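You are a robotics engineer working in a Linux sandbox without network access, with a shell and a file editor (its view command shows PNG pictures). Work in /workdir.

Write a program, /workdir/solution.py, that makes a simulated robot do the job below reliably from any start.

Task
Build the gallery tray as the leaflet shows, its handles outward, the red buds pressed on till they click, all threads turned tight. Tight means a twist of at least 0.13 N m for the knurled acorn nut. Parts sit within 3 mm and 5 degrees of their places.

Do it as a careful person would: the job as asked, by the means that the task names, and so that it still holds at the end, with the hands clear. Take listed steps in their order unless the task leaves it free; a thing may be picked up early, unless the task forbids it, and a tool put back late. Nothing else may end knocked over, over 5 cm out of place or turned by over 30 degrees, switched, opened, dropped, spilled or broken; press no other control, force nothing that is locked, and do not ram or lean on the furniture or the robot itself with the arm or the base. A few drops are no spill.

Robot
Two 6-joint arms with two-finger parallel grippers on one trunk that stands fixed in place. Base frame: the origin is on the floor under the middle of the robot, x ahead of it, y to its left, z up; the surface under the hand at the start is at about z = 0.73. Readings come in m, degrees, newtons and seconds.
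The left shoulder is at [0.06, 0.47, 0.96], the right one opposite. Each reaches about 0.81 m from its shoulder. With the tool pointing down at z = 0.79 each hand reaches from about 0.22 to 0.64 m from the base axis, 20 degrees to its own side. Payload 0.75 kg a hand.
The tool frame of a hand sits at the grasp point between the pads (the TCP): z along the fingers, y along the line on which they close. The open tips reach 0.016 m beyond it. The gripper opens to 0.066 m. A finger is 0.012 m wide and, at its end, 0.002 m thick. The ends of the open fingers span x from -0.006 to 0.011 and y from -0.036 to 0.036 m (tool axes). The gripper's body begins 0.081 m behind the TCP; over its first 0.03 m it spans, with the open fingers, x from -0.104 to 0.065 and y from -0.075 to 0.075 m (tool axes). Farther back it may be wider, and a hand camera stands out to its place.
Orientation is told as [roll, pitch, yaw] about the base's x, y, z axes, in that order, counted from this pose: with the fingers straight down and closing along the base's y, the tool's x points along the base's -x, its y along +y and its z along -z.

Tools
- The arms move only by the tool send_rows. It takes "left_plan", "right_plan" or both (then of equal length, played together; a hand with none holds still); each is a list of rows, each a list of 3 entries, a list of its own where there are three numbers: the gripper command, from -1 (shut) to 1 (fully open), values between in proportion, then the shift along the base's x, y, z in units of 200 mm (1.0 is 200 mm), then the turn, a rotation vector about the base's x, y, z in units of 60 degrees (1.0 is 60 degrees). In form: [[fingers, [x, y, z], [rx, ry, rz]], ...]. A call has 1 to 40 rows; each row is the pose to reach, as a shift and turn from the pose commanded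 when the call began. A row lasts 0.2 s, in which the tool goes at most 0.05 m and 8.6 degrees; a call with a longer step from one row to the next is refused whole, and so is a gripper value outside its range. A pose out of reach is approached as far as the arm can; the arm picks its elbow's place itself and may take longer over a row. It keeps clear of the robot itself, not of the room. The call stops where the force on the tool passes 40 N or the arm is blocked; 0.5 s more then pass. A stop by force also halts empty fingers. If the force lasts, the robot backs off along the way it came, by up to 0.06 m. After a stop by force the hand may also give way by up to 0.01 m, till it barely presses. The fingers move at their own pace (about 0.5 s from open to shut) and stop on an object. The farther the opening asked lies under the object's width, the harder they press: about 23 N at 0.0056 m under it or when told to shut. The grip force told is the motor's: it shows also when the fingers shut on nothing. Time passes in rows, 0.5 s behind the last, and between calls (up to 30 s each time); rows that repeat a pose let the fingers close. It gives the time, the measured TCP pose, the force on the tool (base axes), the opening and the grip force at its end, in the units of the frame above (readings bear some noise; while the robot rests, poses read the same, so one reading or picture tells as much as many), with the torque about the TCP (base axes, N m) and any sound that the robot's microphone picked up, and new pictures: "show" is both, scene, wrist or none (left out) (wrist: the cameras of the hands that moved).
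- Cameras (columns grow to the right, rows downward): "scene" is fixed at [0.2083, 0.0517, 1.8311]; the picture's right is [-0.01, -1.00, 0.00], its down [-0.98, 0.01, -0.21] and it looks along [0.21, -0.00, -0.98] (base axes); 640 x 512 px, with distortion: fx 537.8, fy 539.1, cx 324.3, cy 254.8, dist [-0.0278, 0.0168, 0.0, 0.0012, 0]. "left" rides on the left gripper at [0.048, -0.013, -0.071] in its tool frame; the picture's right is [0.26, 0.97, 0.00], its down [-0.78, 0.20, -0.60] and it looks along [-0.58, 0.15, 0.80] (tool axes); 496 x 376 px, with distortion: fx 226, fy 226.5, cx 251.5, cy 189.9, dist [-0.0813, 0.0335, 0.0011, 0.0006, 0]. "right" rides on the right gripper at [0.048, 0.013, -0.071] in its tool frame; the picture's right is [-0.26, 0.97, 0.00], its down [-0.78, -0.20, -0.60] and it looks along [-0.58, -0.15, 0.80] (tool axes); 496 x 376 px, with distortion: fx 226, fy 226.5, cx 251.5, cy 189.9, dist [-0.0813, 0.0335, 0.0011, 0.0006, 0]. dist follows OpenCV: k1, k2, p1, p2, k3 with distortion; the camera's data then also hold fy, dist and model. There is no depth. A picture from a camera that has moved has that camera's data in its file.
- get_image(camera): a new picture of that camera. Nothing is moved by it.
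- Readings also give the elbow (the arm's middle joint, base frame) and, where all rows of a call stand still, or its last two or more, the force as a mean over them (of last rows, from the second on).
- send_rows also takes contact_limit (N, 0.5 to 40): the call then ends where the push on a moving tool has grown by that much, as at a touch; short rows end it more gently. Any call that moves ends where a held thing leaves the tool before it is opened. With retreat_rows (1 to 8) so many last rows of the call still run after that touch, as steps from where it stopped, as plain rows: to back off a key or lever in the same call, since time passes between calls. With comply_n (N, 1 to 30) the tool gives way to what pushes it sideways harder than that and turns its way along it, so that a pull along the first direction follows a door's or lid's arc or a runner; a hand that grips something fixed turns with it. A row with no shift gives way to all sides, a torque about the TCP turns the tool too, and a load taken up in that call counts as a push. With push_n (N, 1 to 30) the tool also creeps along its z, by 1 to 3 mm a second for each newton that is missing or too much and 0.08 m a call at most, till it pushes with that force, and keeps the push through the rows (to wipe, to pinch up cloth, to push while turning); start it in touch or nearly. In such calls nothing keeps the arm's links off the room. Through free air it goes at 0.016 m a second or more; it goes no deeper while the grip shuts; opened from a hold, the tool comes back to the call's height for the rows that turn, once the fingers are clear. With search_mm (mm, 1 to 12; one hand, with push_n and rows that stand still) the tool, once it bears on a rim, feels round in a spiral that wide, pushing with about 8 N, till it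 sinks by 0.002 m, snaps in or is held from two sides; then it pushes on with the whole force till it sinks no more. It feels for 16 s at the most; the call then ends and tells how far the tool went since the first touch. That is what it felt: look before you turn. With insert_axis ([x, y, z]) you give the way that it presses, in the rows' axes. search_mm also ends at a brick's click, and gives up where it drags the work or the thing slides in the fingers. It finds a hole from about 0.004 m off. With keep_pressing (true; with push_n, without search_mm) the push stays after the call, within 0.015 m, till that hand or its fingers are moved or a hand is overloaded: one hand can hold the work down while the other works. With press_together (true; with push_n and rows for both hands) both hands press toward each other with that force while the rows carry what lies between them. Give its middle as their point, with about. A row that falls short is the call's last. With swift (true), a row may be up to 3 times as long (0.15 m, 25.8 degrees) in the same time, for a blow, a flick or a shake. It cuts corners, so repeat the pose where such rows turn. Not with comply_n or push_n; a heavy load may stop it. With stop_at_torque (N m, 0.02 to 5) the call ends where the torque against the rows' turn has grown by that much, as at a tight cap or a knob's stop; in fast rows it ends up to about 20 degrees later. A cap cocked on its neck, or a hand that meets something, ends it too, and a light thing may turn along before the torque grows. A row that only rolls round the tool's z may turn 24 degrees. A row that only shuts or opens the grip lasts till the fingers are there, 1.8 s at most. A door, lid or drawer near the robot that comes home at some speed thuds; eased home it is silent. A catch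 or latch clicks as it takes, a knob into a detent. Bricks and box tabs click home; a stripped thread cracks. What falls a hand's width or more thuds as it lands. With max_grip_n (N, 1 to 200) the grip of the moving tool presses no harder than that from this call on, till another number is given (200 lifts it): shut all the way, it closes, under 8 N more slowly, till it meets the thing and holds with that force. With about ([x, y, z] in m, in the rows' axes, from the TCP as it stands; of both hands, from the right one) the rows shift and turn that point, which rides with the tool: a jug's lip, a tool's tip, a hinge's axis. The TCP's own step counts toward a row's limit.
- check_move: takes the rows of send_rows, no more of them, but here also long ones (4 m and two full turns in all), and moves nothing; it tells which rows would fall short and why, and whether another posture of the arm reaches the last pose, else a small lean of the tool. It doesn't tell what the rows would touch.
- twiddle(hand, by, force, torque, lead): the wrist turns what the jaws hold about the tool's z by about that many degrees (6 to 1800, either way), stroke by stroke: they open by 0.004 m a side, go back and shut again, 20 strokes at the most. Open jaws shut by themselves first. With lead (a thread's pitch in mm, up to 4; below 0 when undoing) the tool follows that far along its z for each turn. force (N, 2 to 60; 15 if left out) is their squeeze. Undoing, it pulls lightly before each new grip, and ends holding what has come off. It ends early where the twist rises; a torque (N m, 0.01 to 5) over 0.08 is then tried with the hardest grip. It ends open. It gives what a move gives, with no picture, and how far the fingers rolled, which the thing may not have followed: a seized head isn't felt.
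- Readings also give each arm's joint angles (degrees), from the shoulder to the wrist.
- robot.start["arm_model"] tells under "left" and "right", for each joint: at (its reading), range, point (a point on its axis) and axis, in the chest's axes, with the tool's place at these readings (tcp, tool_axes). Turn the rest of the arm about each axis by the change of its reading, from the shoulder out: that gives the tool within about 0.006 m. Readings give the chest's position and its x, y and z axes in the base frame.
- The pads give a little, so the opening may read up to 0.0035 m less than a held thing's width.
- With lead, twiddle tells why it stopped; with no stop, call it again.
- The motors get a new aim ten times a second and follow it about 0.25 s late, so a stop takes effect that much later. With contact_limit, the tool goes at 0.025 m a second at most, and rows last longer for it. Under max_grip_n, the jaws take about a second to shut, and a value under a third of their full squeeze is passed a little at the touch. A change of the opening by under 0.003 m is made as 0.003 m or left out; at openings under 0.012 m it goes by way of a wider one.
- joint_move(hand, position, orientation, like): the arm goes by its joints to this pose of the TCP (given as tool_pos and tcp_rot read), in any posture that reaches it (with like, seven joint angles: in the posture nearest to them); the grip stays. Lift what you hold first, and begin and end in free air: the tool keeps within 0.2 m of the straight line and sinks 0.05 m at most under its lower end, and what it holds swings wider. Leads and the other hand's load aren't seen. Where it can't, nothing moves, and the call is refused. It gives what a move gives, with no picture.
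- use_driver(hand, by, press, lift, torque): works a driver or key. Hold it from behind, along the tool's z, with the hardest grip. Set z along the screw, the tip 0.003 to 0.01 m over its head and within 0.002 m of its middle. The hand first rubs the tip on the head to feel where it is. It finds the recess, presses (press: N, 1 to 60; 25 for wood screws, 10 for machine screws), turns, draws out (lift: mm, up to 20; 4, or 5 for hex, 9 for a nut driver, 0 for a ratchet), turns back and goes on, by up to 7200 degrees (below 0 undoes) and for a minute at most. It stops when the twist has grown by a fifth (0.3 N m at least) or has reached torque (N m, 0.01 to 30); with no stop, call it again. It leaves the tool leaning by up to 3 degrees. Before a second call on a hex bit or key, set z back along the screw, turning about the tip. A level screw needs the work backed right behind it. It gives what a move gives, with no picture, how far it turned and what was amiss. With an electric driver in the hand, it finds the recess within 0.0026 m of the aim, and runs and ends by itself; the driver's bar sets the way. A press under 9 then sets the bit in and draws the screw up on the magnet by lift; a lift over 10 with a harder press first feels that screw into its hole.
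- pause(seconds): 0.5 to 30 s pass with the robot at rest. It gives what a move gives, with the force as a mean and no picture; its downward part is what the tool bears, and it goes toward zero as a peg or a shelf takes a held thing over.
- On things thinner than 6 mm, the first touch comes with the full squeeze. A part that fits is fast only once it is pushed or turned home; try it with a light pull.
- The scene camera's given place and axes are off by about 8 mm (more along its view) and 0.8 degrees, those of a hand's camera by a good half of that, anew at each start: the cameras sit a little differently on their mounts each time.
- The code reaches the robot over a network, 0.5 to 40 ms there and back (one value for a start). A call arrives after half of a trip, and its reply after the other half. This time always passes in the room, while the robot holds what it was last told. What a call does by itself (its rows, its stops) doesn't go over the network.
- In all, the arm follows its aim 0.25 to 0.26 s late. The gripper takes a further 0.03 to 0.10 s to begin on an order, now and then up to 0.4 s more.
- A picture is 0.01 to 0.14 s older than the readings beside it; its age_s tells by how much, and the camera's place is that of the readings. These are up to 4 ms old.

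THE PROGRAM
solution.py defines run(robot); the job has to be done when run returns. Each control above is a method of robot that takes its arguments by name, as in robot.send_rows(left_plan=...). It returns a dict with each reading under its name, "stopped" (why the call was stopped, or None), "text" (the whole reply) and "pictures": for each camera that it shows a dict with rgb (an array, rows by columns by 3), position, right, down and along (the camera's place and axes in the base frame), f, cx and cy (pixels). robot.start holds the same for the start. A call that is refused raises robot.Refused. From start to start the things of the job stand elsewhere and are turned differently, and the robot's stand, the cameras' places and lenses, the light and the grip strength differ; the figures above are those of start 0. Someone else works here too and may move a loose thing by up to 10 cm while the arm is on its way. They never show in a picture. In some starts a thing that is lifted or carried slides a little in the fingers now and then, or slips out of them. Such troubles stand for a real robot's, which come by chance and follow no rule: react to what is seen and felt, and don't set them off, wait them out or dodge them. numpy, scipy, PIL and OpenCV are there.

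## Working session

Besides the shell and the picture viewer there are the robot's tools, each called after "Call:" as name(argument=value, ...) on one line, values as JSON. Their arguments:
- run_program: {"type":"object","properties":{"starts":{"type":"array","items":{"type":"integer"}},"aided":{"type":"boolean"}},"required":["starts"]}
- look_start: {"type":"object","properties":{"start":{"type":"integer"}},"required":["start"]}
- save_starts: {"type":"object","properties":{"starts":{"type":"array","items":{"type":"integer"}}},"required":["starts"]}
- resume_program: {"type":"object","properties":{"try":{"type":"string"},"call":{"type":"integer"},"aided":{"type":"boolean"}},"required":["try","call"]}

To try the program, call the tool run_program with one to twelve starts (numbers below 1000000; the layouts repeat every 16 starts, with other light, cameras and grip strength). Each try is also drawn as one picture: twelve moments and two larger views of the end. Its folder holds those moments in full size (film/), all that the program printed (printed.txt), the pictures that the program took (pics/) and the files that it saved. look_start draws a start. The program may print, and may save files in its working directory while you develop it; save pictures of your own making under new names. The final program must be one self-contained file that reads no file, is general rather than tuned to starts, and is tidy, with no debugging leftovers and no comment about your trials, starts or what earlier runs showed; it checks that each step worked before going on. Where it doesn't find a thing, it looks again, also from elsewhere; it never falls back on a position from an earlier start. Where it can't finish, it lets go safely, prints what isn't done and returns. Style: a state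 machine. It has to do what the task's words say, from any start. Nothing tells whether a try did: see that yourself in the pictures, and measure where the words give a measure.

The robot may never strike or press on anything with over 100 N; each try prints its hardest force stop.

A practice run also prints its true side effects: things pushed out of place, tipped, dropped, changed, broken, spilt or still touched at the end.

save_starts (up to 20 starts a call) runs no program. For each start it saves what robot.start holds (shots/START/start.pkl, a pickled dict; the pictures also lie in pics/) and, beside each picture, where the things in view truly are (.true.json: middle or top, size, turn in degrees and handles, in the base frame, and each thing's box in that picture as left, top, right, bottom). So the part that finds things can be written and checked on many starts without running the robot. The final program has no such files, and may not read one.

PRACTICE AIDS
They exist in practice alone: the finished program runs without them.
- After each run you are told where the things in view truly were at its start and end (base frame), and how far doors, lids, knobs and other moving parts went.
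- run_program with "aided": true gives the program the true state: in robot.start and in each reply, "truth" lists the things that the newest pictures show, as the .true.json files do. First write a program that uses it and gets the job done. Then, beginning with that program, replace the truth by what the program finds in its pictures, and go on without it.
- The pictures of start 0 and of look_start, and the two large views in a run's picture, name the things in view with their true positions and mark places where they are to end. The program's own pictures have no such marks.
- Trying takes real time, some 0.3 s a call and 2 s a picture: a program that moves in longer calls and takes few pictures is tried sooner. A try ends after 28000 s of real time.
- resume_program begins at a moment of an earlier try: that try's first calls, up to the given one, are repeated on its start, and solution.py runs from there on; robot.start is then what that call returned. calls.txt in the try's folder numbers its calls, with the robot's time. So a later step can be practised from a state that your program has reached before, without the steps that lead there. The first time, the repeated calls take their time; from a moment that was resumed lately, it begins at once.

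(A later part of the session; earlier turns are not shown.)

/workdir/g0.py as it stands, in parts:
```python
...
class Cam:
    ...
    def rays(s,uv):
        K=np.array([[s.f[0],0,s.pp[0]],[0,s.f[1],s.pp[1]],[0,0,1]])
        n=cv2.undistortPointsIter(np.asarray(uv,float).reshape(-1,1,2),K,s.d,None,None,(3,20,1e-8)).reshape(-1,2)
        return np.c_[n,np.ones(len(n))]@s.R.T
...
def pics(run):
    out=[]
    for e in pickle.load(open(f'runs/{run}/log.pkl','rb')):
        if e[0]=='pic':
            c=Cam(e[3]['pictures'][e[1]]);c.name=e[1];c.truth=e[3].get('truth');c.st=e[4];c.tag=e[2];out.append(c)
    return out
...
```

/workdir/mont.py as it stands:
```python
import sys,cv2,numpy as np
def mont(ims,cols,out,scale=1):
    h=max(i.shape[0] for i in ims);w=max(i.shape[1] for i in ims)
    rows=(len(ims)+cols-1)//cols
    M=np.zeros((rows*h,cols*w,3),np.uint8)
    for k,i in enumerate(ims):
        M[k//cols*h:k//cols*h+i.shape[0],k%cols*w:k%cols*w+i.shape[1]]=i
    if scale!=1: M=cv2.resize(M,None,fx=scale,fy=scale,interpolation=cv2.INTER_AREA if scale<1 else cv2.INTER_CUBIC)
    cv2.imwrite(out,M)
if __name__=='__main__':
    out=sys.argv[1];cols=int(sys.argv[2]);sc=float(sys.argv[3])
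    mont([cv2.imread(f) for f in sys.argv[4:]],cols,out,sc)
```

View /workdir/v/a.png

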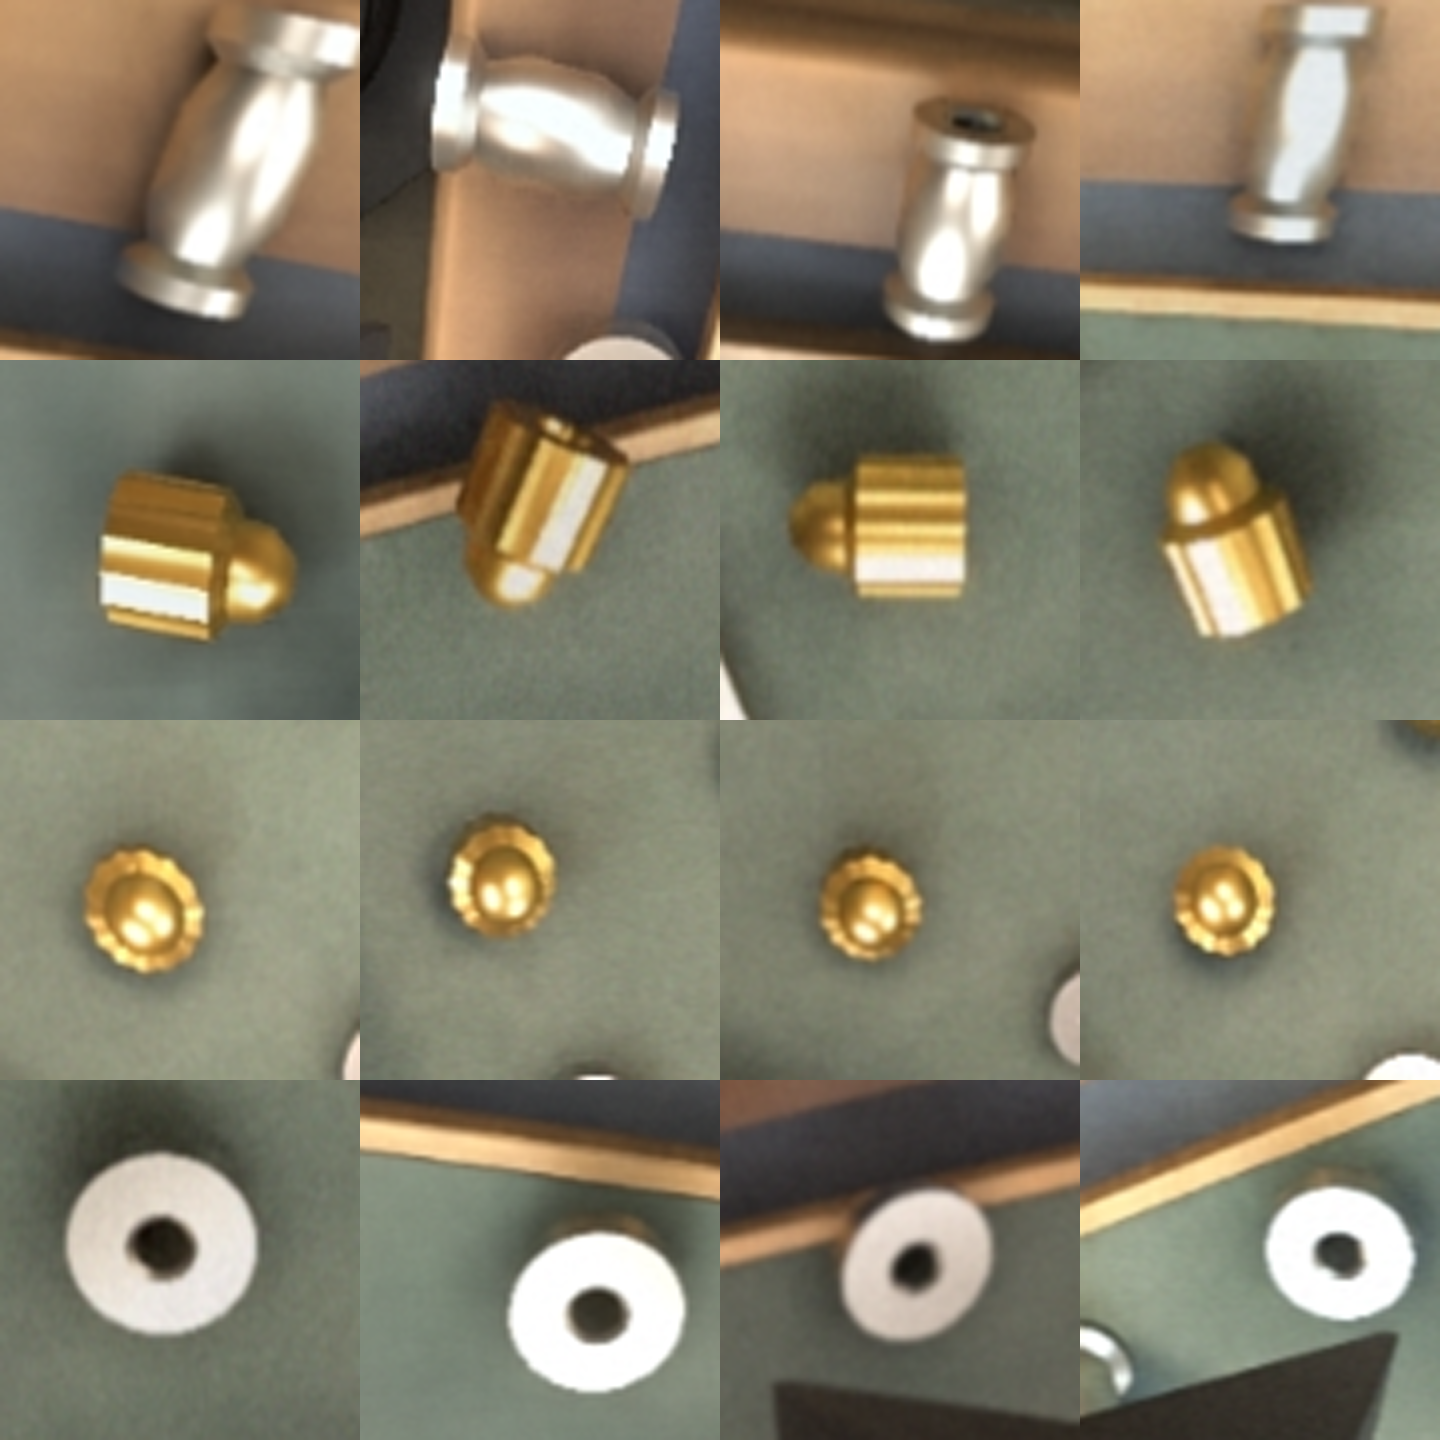

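```bash
cd /workdir; cat > mdl.py <<'E'
"""dev models: parametric, mm in spec, metres outside"""
import numpy as np, cv2
from g0 import *
MM=1e-3
def unit(v): return v/np.maximum(np.linalg.norm(v,axis=-1,keepdims=True),1e-12)
def rrect_sdf(p,a,b,r):
    qx=np.abs(p[...,0])-(a-r);qy=np.abs(p[...,1])-(b-r)
    return np.hypot(np.maximum(qx,0),np.maximum(qy,0))+np.minimum(np.maximum(qx,qy),0)-r
def rrect_pts(a,b,r,z,n):
    nx,ny,na=n;P=[];T=[];D=[]
    for k,(cx,cy) in enumerate(((1,1),(-1,1),(-1,-1),(1,-1))):
        t=(k+(np.arange(na)+.5)/na)*np.pi/2
        P.append(np.c_[cx*(a-r)+r*np.cos(t),cy*(b-r)+r*np.sin(t)]);T.append(np.c_[-np.sin(t),np.cos(t)]);D.append(np.full(na,r*np.pi/2/na))
        m=nx if k%2==0 else ny
        if m==0: continue
        s=1-2*(np.arange(m)+.5)/m
        if k%2==0: P.append(np.c_[cx*(a-r)*s,np.full(m,cy*b)]);T.append(np.tile([-cx,0],(m,1)));D.append(np.full(m,2*(a-r)/m))
        else: P.append(np.c_[np.full(m,cx*a),cy*(b-r)*s]);T.append(np.tile([0,-cy],(m,1)));D.append(np.full(m,2*(b-r)/m))
    P=np.concatenate(P);T=np.concatenate(T)
    return np.c_[P,np.full(len(P),z)],np.c_[T,np.zeros(len(P))],np.concatenate(D)
def circ(x,y,z,r,n=20):
    t=(np.arange(n)+.5)*2*np.pi/n
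    return np.c_[x+r*np.cos(t),y+r*np.sin(t),np.full(n,z)],np.c_[-np.sin(t),np.cos(t),0*t],np.full(n,2*np.pi*r/n)
class Slab:
    def __init__(s,tag,outer,z0,z1,inner=None,holes=(),n=(60,40,5),cls=(0,0),hcls=None,noedge=()):
        s.tag,s.outer,s.inner,s.holes,s.z0,s.z1,s.n,s.cls,s.hcls=tag,outer,inner,holes,z0,z1,n,cls,hcls
        s.lo=np.array([-outer[0],-outer[1],z0]);s.hi=np.array([outer[0],outer[1],z1]);s.noedge=noedge;s.steps=max(6,int((z1-z0)*2.2))
    def side(s,p):
        d=rrect_sdf(p,*s.outer)
        if s.inner: d=np.maximum(d,-rrect_sdf(p,*s.inner))
        for x,y,r in s.holes: d=np.maximum(d,r-np.hypot(p[...,0]-x,p[...,1]-y))
        return d
    def sdf(s,p): return np.maximum(s.side(p),np.maximum(s.z0-p[...,2],p[...,2]-s.z1))
    def curves(s,eye):
        out=[]
        for nm,z in (('t',s.z1),('b',s.z0)):
            out.append((s.tag+'o'+nm,*rrect_pts(*s.outer,z,s.n)))
            if s.inner: out.append((s.tag+'i'+nm,*rrect_pts(*s.inner,z,s.n)))
            for x,y,r in s.holes: out.append((s.tag+'h'+nm,*circ(x,y,z,r,14)))
        return [o for o in out if o[0][len(s.tag):] not in s.noedge]
class Lathe:
    def __init__(s,tag,prof,rings=(),at=(0,0),bore=None,cls=(0,0),ns=4):
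        s.tag,s.prof,s.rings,s.at,s.bore,s.cls,s.ns=tag,np.array(prof,float),rings,np.array([*at,0.]),bore,cls,ns
        r=s.prof[:,0].max();s.z0,s.z1=s.prof[0,1],s.prof[-1,1];s.lo=s.at+[-r,-r,s.z0];s.hi=s.at+[r,r,s.z1];s.steps=28
    def side(s,p):
        r=np.hypot(p[...,0]-s.at[0],p[...,1]-s.at[1]);d=r-np.interp(p[...,2],s.prof[:,1],s.prof[:,0])
        if s.bore: d=np.maximum(d,np.minimum(s.bore[0]-r,s.bore[1]-p[...,2]))
        return d
    def sdf(s,p): return np.maximum(s.side(p),np.maximum(s.z0-p[...,2],p[...,2]-s.z1))
    def curves(s,eye):
        out=[(s.tag+'r%d'%i,*circ(*s.at[:2],z,r,28 if r>5 else 14)) for i,(r,z) in enumerate(s.rings)]
        e=eye-s.at;rho=np.hypot(e[0],e[1]);ph=np.arctan2(e[1],e[0])
        a=s.prof[:-1];b=s.prof[1:];f=(np.arange(s.ns)+.5)/s.ns
        q=(a[:,None]+(b-a)[:,None]*f[None,:,None]).reshape(-1,2);d=np.repeat(b-a,s.ns,0);L=np.hypot(*d.T)
        nr,nz=d[:,1]/L,-d[:,0]/L
        c=(q[:,0]-nz/np.maximum(nr,1e-6)*(e[2]-q[:,1]))/rho
        ok=np.abs(c)<0.98
        for sg in (1,-1):
            t=ph+sg*np.arccos(c.clip(-1,1))
            P=np.c_[q[:,0]*np.cos(t),q[:,0]*np.sin(t),q[:,1]]+s.at
            N=np.c_[nr*np.cos(t),nr*np.sin(t),nz]
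            out.append((s.tag+'s',P,unit(np.cross(N,P-eye)),L/s.ns*ok))
        return out
class Tube:
    def __init__(s,tag,path,rad,cls):
        s.tag,s.path,s.rad,s.cls=tag,path,rad,(cls,cls);s.lo=path.min(0)-rad.max();s.hi=path.max(0)+rad.max();s.steps=40;s.z0=-99;s.z1=99
    def sdf(s,p):
        d=np.full(p.shape[:-1],1e3,p.dtype)
        for a,b,r in zip(s.path[:-1],s.path[1:],(s.rad[1:]+s.rad[:-1])/2):
            v=b-a;t=(((p-a)@v)/(v@v)).clip(0,1);d=np.minimum(d,np.linalg.norm(p-a-t[...,None]*v,axis=-1)-r)
        return d
    side=sdf
    def curves(s,eye):
        m=(s.path[1:]+s.path[:-1])/2;v=np.diff(s.path,axis=0);N=unit(np.cross(v,m-eye));r=((s.rad[1:]+s.rad[:-1])/2)[:,None]
        return [(s.tag+'s',m+sg*N*r,unit(v),np.linalg.norm(v,axis=1)) for sg in (1,-1)]
CL=dict(other=0,finger=1,mat=2,frame=3,frame_s=4,stud=5,plate=6,rim=7,rail=8,rail_s=9,handle=10,handle_s=11,bal=12,bal_e=13,ros=14,ros_e=15,nut=16,nut_e=17,bud=18,bud_e=19,dome=20)
G=dict(sx=111.,sy=45.,my=71.,
 fa=120.,fb=80.,fr=10.,fia=102.,fib=62.,fir=3.,fz0=12.,fz1=20.,ftx=108.,fty=68.,ftr=7.,
 st_r=2.5,st_R=3.0,st_z=66.,ms_r=2.5,ms_z=74.,
 pa=132.5,pb=92.5,pr=5.,pw=2.5,pz=3.,ph=3.3,
 ra=124.,rb=79.,rr=10.,ria=98.,rib=62.,rir=3.,rh=3.3,
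 ha=9.,hb=54.,hr=8.9,hz=4.,hh=3.3,lx0=1.,ly=24.,lx=35.,lz=24.,lr=3.3,lr2=5.,
 b_f=3.,b_nr=6.2,b_nz=5.,b_r1=7.6,b_r2=8.2,b_r3=7.6,b_nr2=6.2,b_h=3.6,o_h=3.6,
 n_r=9.4,n_z=15.,n_z2=16.,n_dr=6.,n_d1=5.3,n_d2=3.4,n_h=3.,
 u_r0=7.5,u_r1=8.5,u_r2=7.8,u_r3=5.5,u_r4=2.5,u_z=21.,u_h=3.,
 ma=435.,mb=165.,mw=4.)
def studs(g): return [(g['sx'],g['sy']),(-g['sx'],g['sy']),(-g['sx'],-g['sy']),(g['sx'],-g['sy']),(0,g['my']),(0,-g['my'])]
def build(g):
    S=studs(g);M={}
    M['frame']=[Slab('f',(g['fa'],g['fb'],g['fr']),g['fz0'],g['fz1'],(g['fia'],g['fib'],g['fir']),cls=(3,4))]
    for k,p in enumerate(S):
        if k<4: M['frame'].append(Lathe('st',[(g['st_r'],g['fz1']),(g['st_r'],(g['fz1']+g['st_z'])/2),(g['st_r'],g['st_z']-.3),(g['st_R'],g['st_z']),(g['st_R'],76.8),(2.,78)],rings=[(2.,78)],at=p,cls=(5,5)))
        else: M['frame'].append(Lathe('ms',[(g['ms_r'],g['fz1']),(g['ms_r'],45),(g['ms_r'],g['ms_z']-1.2),(1.5,g['ms_z'])],rings=[(1.5,g['ms_z'])],at=p,cls=(5,5)))
    for sx in (1,-1):
        for sy in (1,-1):
            r=g['ftr'];M['frame'].append(Lathe('ft',[(r*.5,0),(r*.87,3),(r,6),(r*.87,9),(r*.6,g['fz0'])],at=(sx*g['ftx'],sy*g['fty']),cls=(4,4),ns=2))
    M['plate']=[Slab('p',(g['pa']-1,g['pb']-1,g['pr']),0,g['pz'],holes=[(*p,g['ph']) for p in S],cls=(6,6),noedge=('ot','ob')),
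                Slab('w',(g['pa'],g['pb'],g['pr']),0,14,(g['pa']-g['pw'],g['pb']-g['pw'],max(g['pr']-g['pw'],.5)),cls=(7,7),noedge=('ib',))]
    M['rail']=[Slab('r',(g['ra'],g['rb'],g['rr']),0,8,(g['ria'],g['rib'],g['rir']),[(*p,g['rh']) for p in S],cls=(8,9))]
    t=np.linspace(0,np.pi,21)
    path=np.c_[g['lx0']+g['lx']*np.sin(t),g['ly']*np.cos(t),g['hz']+g['lz']*np.sin(t)]
    M['handle']=[Slab('h',(g['ha'],g['hb'],g['hr']),0,g['hz'],holes=[(0,g['sy'],g['hh']),(0,-g['sy'],g['hh'])],n=(0,30,6),cls=(10,11)),
                 Tube('l',path,g['lr']+(g['lr2']-g['lr'])*np.sin(t)**4,11)]
    f=g['b_f']
    M['baluster']=[Lathe('b',[(8.5,0),(8.5,f),(g['b_nr'],g['b_nz']),(g['b_r1'],10),(g['b_r2'],15),(g['b_r3'],20),(g['b_nr2'],30-g['b_nz']),(8.5,30-f),(8.5,30)],
                   rings=[(8.5,0),(8.5,30),(g['b_h'],0),(g['b_h'],30),(8.5,f),(8.5,30-f)],bore=(g['b_h'],99),cls=(13,12))]
    M['rosette']=[Lathe('o',[(12,0),(12,8)],rings=[(12,0),(12,8),(g['o_h'],0),(g['o_h'],8)],bore=(g['o_h'],99),cls=(15,14))]
    M['nut']=[Lathe('n',[(g['n_r'],0),(g['n_r'],g['n_z']/2),(g['n_r'],g['n_z']),(g['n_dr'],g['n_z2']),(g['n_d1'],20),(g['n_d2'],22.6),(.3,24)],rings=[(g['n_r'],0),(g['n_r'],g['n_z']),(g['n_h'],0)],bore=(g['n_h'],12),cls=(17,16))]
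    z=g['u_z']
    M['bud']=[Lathe('u',[(g['u_r0'],0),(g['u_r1'],.3*z),(g['u_r2'],.55*z),(g['u_r3'],.8*z),(g['u_r4'],.94*z),(.3,z)],rings=[(g['u_r0'],0),(g['u_h'],0)],bore=(g['u_h'],12),cls=(19,18))]
    M['mat']=[Slab('m',(g['ma'],g['mb'],.5),-10,0,n=(160,60,1),cls=(2,0)),Slab('mi',(g['ma']-g['mw'],g['mb']-g['mw'],.5),-1,0,n=(160,60,1),cls=(2,2),noedge=('ob',))]
    return M
class Body:
    def __init__(s,kind,p,R): s.kind,s.p,s.R=kind,np.array(p,float),R;s.p0=s.p.copy();s.R0=R.copy()
    def local(s,P): return (P-s.p)@s.R/MM
    def world(s,q): return s.p+q@s.R.T*MM
NAMES={'cast foot frame':('frame',(0,0,39)),'chased oblong plate':('plate',(0,0,7)),'gallery rail':('rail',(0,0,4)),'scroll handle':('handle',(15.5,0,16.4)),'baluster':('baluster',(0,0,15)),'rosette':('rosette',(0,0,4)),'knurled acorn nut':('nut',(0,0,12))}
def span(sol,o,d):
    with np.errstate(divide='ignore',invalid='ignore'):
        a=(sol.lo-o)/d;b=(sol.hi-o)/d
    return np.minimum(a,b).max(-1),np.maximum(a,b).min(-1)
def hidden(M,bodies,eye,P):
    hid=np.zeros(len(P),bool)
    for b in bodies:
        o=b.local(eye);d=b.local(P)-o;L=np.linalg.norm(d,axis=1);d=d/L[:,None]
        for sol in M[b.kind]:
            t0,t1=span(sol,o,d);t1=np.minimum(t1,L-.3);t0=np.maximum(t0,0)
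            k=np.flatnonzero((t1>t0)&~hid)
            if len(k):
                t=t0[k,None]+(t1-t0)[k,None]*(np.arange(sol.steps)+.5)/sol.steps
                hid[k]=(sol.sdf(o+t[...,None]*d[k,None])<-.12).any(1)
    return hid
def samples(M,b,eye):
    C=sum([s.curves(b.local(eye)) for s in M[b.kind]],[])
    return b.world(np.concatenate([c[1] for c in C])),np.concatenate([c[2] for c in C])@b.R.T,np.concatenate([c[3] for c in C])*MM,np.concatenate([[c[0]]*len(c[1]) for c in C])
E
python3 - <<'E'
from mdl import *
# mat corners from the scene pictures and finger masks
import pickle
from mont import mont
P=pics('004_start16')
out=[]
for h in ('left','right'):
    L=[c for c in P if c.name==h]
    print([round(c.st[h+'_opening']*1000,1) for c in L])
    for lo,hi in ((.064,.07),(.03,.036),(-1,.003)):
        ims=[c.rgb for c in L if lo<c.st[h+'_opening']<hi]
        out.append((np.clip(np.median(ims,0)/255,0,1)**.6*255).astype('u1')[...,::-1])
mont(out,3,'v/a.png')
E
```

```text
[65.9, 65.9, 65.9, 65.9, 46.1, 0.0, 0.0, 20.0, 46.1, 65.9, 65.9, 33.0, 65.9, 65.9, 65.9, 33.0, 65.9, 0.0, 0.0, 46.6, 19.5, 32.6, 65.6, 32.6, 32.6, 32.6, 19.5, 19.5, 46.6, 65.6]
[65.9, 65.9, 65.9, 65.9, 0.0, 46.6, 46.6, 65.4, 65.4, 0.0, 65.6, 0.0, 20.0, 20.0, 46.1, 33.0, 33.0, 20.0, 46.1, 20.0, 65.4, 0.0, 65.8, 0.0, 20.0, 46.1]
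```

View /workdir/v/a.png

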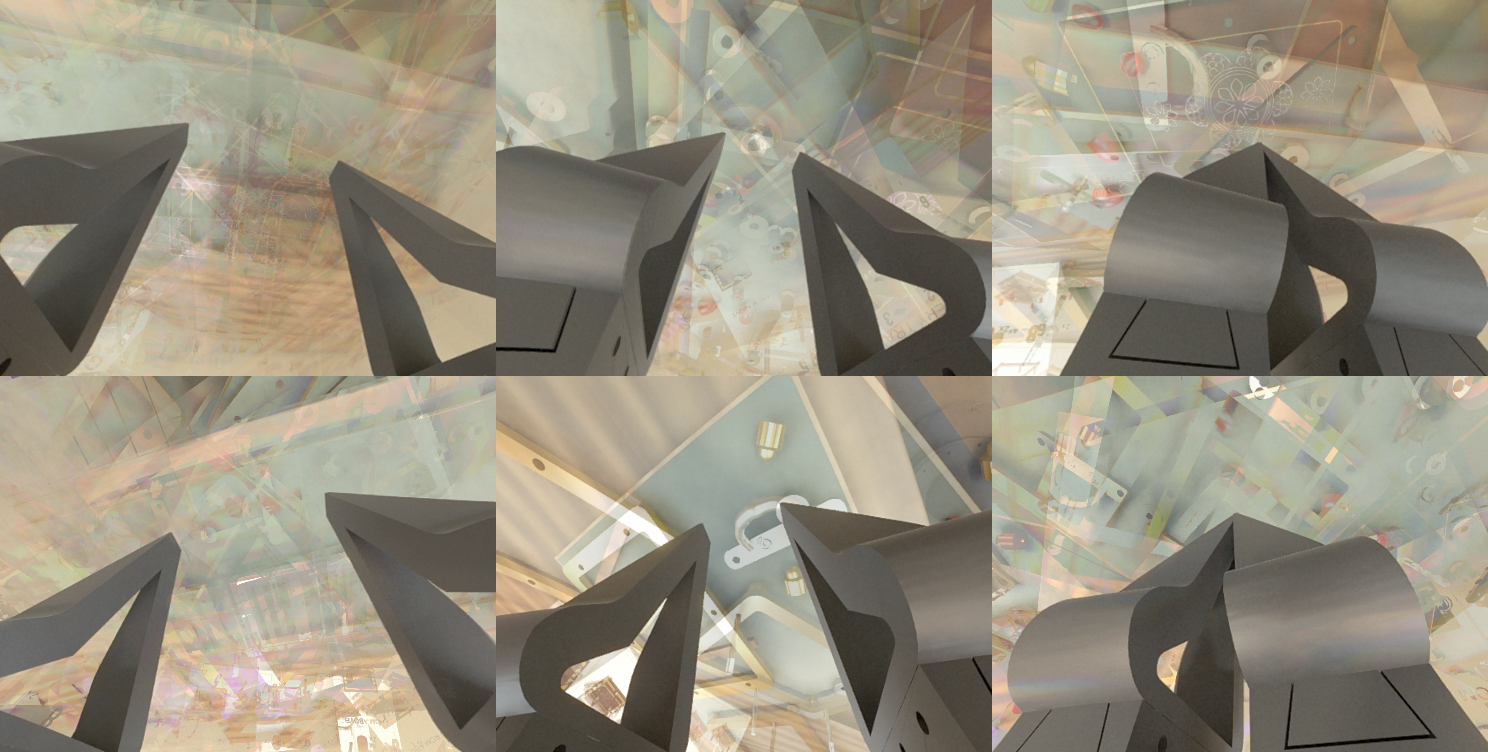

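```bash
cd /workdir; python3 - <<'E'
from mdl import *
from mont import mont
P=pics('004_start16')
out=[]
h='left'
L=[c for c in P if c.name==h]
for lo,hi in ((.0655,.07),(.0325,.0328)):
    ims=[c.rgb for c in L if lo<c.st[h+'_opening']<hi]
    im=(np.clip(np.median(ims,0)/255,0,1)**.55*255).astype('u1')[100:,:,::-1]
    im=cv2.resize(im,None,fx=3,fy=3,interpolation=cv2.INTER_CUBIC)
    for x in range(0,496,20):
        for y in range(100,376,20):
            cv2.circle(im,(x*3+1,(y-100)*3+1),1,(0,0,255),-1)
            if x%60==0 and y%60==0: cv2.putText(im,f'{x},{y}',(x*3+4,(y-100)*3),0,.4,(0,0,255))
    out.append(im)
mont(out,1,'v/a.png')
E
```

```text
(no output)
```

View /workdir/v/a.png

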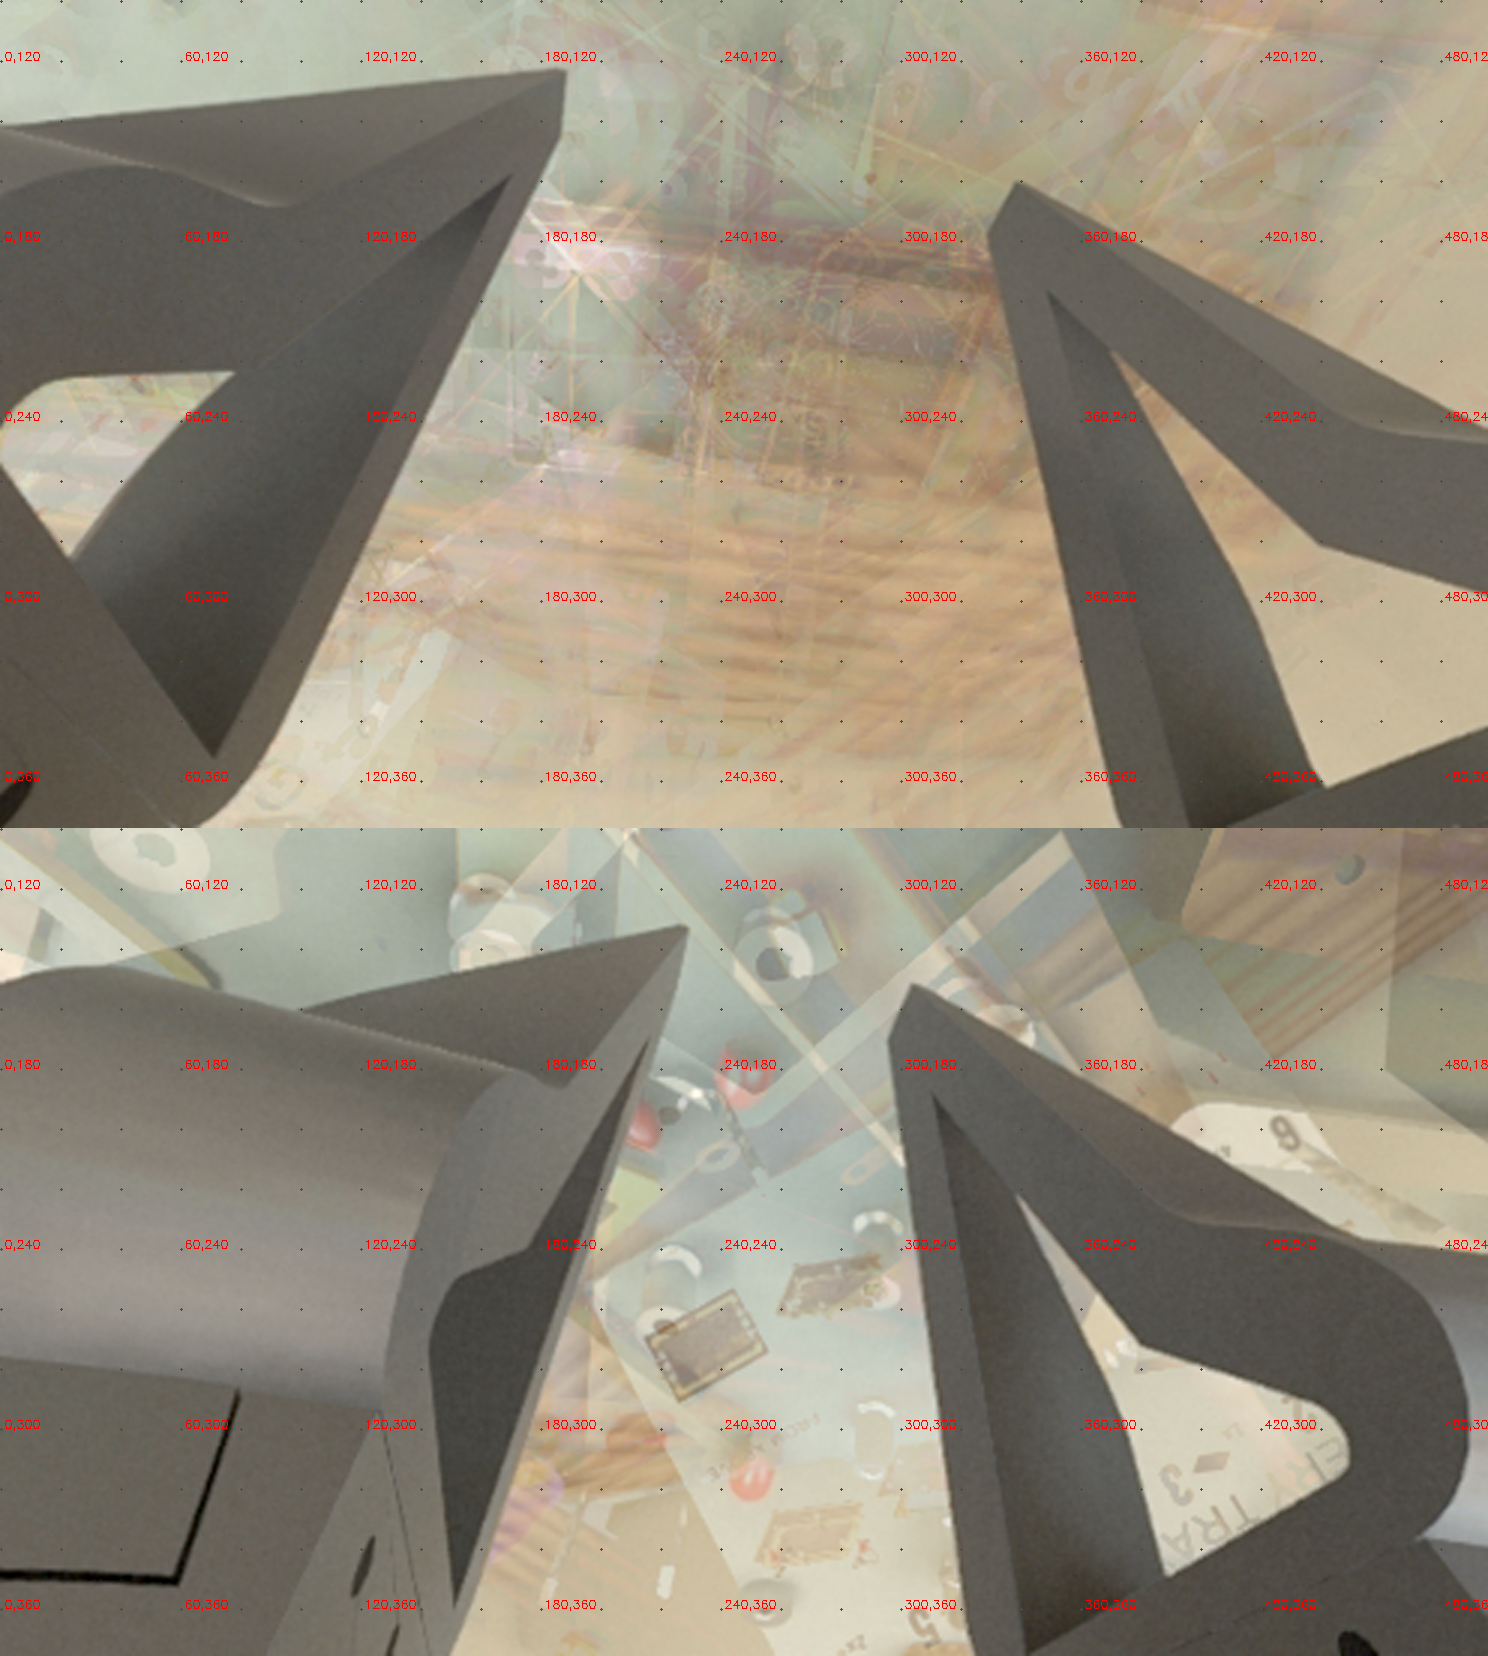

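```bash
cd /workdir; cat > fing0.py <<'E'
from mdl import *
from scipy.optimize import least_squares
P=pics('004_start16')
c=[c for c in P if c.name=='left'][0]
c.R=np.c_[[.2556,.9668,0],[0,0,0],[-.5768,.1526,.8025]];c.R[:,1]=np.cross(c.R[:,2],c.R[:,0]);c0=np.array([48,-13,-71.])
R0_=c.R.copy()
obs=[(0,-33,188,123),(1,-33,186.5,144),(2,-33,170,157.5),(3,-33,71,352),(0,33,339,160),(1,33,329,178.5),(2,33,348.5,196.5),
(0,-16.3,229,132),(1,-16.3,226,152),(2,-16.3,216,169),(3,-16.3,151.5,361),(0,16.3,304,152),(1,16.3,296,171),(2,16.3,310.5,188.5)]
def f(x):
    c.c=c0+[0,x[0],0];c.R=rv(x[1:4])@R0_;Q=x[4:].reshape(-1,2)
    return np.r_[np.concatenate([c.pc((np.array([Q[i,0],y,Q[i,1]])-c.c)@c.R)-(u,v) for i,y,u,v in obs]),x[1:4]*30]
r=least_squares(f,np.r_[0,0,0,0,5,16,-5,16,0,5,-5,-40]);print(r.x.round(3),np.abs(r.fun).max())
f(r.x)
off=np.array([0,0,16-r.x[5]]);c.c=c.c+off;print('cam',c.c)
def on(y,pts):
    d=c.rays(pts);Q=c.c+d*((y-c.c[1])/d[:,1])[:,None];print(Q[:,[0,2]].round(1).tolist())
on(16.3,[(304,152),(330,178),(360,208),(385,226),(400,231),(430,233),(450,240),(470,255),(485,280),(489,305),(484,325),(473,337)])
on(16.3,[(296,171),(305,240),(316,320),(324,375)])
on(16.3,[(310.5,188.5),(338,220),(380,272),(439,292),(450,308),(446,318),(389,348),(342,375)])
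on(-33,[(186.5,144),(130,260),(90,345),(75,368),(62,375)])
on(-33,[(170,157.5),(78,224),(20,226),(0,240),(0,257),(23,286),(71,352)])
on(-33,[(188,123),(140,146),(105,165),(90,169),(40,155),(0,165)])
on(-16.3,[(229,132),(190,187),(170,187),(150,207),(135,240),(127,292),(143,375)])
# back silhouettes as planes
for y,a,b in((-33,(186,123),(15,141)),(-16.3,(227,132),(100,161)),(16.3,(305,152),(450,236)),(33,(340,160),(495,243))):
    d=c.rays([a,b]);n=np.cross(*d);n/=np.linalg.norm(n);n[1]*=np.sign(y);print('plane',n.round(4),(n@((c.c-[0,y,0])*[1,np.sign(y),1])).round(2))
E
python3 fing0.py
```

```text
[ 5.2520e+00  8.0000e-02  0.0000e+00  3.8000e-02  1.0325e+01  1.7724e+01
  3.1600e-01  1.8319e+01  6.1910e+00 -4.2340e+00 -9.5270e+00 -5.7384e+01] 4.333277336360084
cam [ 48.          -7.74788892 -72.72422793]
[[10.6, 14.4], [19.8, -19.8], [24.9, -38.2], [28.0, -46.2], [29.8, -49.0], [33.3, -52.6], [34.7, -54.9], [35.2, -57.3], [34.7, -59.7], [33.5, -61.4], [31.9, -62.4], [30.4, -62.8]]
[[0.6, 15.2], [-0.7, -24.2], [-0.8, -48.2], [-0.7, -58.5]]
[[9.0, -9.9], [17.4, -33.9], [23.1, -51.3], [30.0, -58.4], [30.1, -60.1], [29.0, -60.7], [19.2, -60.3], [5.9, -60.1]]
[[1.5, 14.5], [-11.8, -36.0], [-17.4, -55.9], [-16.6, -60.3], [-12.8, -62.3]]
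[[5.1, -4.7], [15.3, -48.2], [22.7, -55.9], [22.8, -58.2], [20.8, -59.1], [14.3, -59.1], [-10.5, -59.3]]
[[10.9, 14.7], [19.2, -25.0], [21.6, -38.6], [23.1, -42.5], [29.8, -50.2], [30.9, -54.6]]
[[9.4, 18.9], [21.5, -39.2], [28.9, -49.6], [30.5, -55.4], [29.2, -59.0], [24.2, -61.7], [-1.8, -62.6]]
plane [0.9041 0.3117 0.2924] 14.26
plane [0.8492 0.4231 0.316 ] 14.16
plane [-0.9128 -0.2548 -0.319 ] -14.49
plane [-0.9306 -0.2191 -0.2934] -14.4
```

```bash
cd /workdir; cat > fing0.py <<'E'
from mdl import *
from scipy.optimize import least_squares
P=pics('004_start16')
c=[c for c in P if c.name=='left'][0]
c.R=np.c_[[.2556,.9668,0],[0,0,0],[-.5768,.1526,.8025]];c.R[:,1]=np.cross(c.R[:,2],c.R[:,0]);c0=np.array([48,-13,-71.])
R0_=c.R.copy()
obs=[(0,-33,188,123),(1,-33,186.5,144),(2,-33,170,157.5),(3,-33,71,352),(0,33,339,160),(1,33,329,178.5),(2,33,348.5,196.5),
(0,-16.3,229,132),(1,-16.3,226,152),(2,-16.3,216,169),(3,-16.3,151.5,361),(0,16.3,304,152),(1,16.3,296,171),(2,16.3,310.5,188.5),
(4,33,440,281.5),(4,16.3,380,272),(4,-16.3,176,239),(5,-33,98,168),(5,-16.3,190,186),(5,16.3,392,229),(5,33,452,240)]
def f(x):
    c.c=c0+[0,x[0],0];c.R=rv(x[1:4])@R0_;Q=x[4:].reshape(-1,3)
    return np.r_[np.concatenate([c.pc((np.array([Q[i,0],y+np.sign(y)*Q[i,2],Q[i,1]])-c.c)@c.R)-(u,v) for i,y,u,v in obs]),x[1:4]*30]
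r=least_squares(f,np.r_[0,0,0,0,5,16,0,-5,16,0,0,5,0,-5,-40,0,20,-50,0,20,-50,0]);print(r.x[:4].round(3),r.x[4:].reshape(-1,3).round(1),r.fun.round(1))
f(r.x)
E
python3 fing0.py
```

```text
[-3.845e+00  2.000e-03 -0.000e+00  1.000e-03] [[ 10.4  17.6   0.5]
 [  1.2  16.6   0. ]
 [  3.5  -0.2   2.3]
 [-15.1 -54.9   7.1]
 [ 12.6 -42.4   6.1]
 [ 21.7 -37.5   5.3]] [ 0.4 -0.1  0.3  0.5  0.2  0.2 -0.1  0.6 -0.2  0.2  0.4 -0.7 -0.2  0.9
 -0.3  0.5 -0.6  1.3  0.2 -1.2  0.1 -0.7  0.6 -0.6  0.2 -1.2  0.1  0.3
 -0.4  0.1  0.4  0.3  0.2 -0.3 -0.6 -0.5  0.3  0.8 -0.2 -0.8 -0.2  0.5
  0.  -0.   0. ]
```

```bash
cd /workdir; cat >> fing0.py <<'E'
def on(y,pts):
    s=np.sign(y);n=np.array([0,s,0.1]);k=abs(y)+1.72
    d=c.rays(pts);Q=c.c+d*((k-c.c@n)/(d@n))[:,None];print(Q[:,[0,2]].round(1).tolist())
on(16.3,[(304,152),(330,178),(360,208),(385,226),(400,231),(430,233),(450,240),(470,255),(485,280),(489,305),(484,325),(473,337)])
on(16.3,[(296,171),(305,240),(316,320),(324,375)])
on(16.3,[(310.5,188.5),(338,220),(380,272),(439,292),(450,308),(446,318),(389,348),(342,375)])
on(-33,[(186.5,144),(130,260),(90,345),(75,368),(62,375)])
on(-33,[(170,157.5),(78,224),(20,226),(0,240),(0,257),(23,286),(71,352)])
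on(-33,[(188,123),(140,146),(105,165),(90,169),(40,155),(0,165)])
on(-16.3,[(229,132),(190,187),(170,187),(150,207),(135,240),(127,292),(143,375)])
def pl(y,a,b):
    d=c.rays([a,b]);n=np.cross(*d);n/=np.linalg.norm(n);k=n@(c.c-[0,y,0]);n[1]*=np.sign(y);return np.r_[n,k]
A=np.array([pl(*a) for a in((-33,(186,123),(15,141)),(-16.3,(227,132),(100,161)),(16.3,(305,152),(450,236)),(33,(340,160),(495,243)))])
for z in (17,0,-20,-40): print(z,np.linalg.lstsq(A[:,:2],A[:,3]-A[:,2]*z,rcond=None)[0].round(1))
print('far inner edge');A=np.array([pl(*a) for a in((-33,(78,224),(23,286)),(16.3,(338,220),(372,290)),(33,(370,216),(416,300)))])
for z in (0,-20,-40): print(z,np.linalg.lstsq(A[:,:2],A[:,3]-A[:,2]*z,rcond=None)[0].round(1))
E
python3 fing0.py | tail -15
```

```text
[[10.5, 16.7], [14.7, -8.7], [17.7, -26.7], [20.6, -35.8], [22.8, -39.2], [27.3, -43.7], [29.0, -46.7], [29.5, -50.1], [28.4, -53.6], [26.3, -56.1], [23.8, -57.6], [21.2, -58.3]]
[[0.7, 16.3], [-10.5, -14.1], [-19.1, -39.5], [-23.3, -52.8]]
[[4.2, -1.0], [8.9, -22.4], [12.7, -42.4], [21.4, -51.7], [21.2, -54.3], [19.5, -55.1], [4.8, -54.8], [-14.6, -54.7]]
[[1.6, 16.1], [-15.3, -30.8], [-23.0, -51.0], [-22.5, -55.7], [-18.0, -57.8]]
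[[4.7, -1.9], [14.0, -44.3], [21.6, -52.1], [21.7, -54.4], [19.6, -55.3], [12.6, -55.1], [-15.1, -54.7]]
[[11.4, 15.1], [18.7, -22.1], [20.9, -35.2], [22.3, -39.1], [29.1, -46.7], [30.1, -51.1]]
[[12.8, 12.6], [21.4, -37.1], [28.9, -47.5], [30.3, -53.2], [28.7, -56.5], [22.9, -58.9], [-11.5, -58.3]]
17 [10.5  1.6]
0 [14.   8.5]
-20 [18.2 16.7]
-40 [22.4 24.9]
far inner edge
0 [-4.5 17.5]
-20 [-5.5 18.7]
-40 [-6.5 19.9]
```

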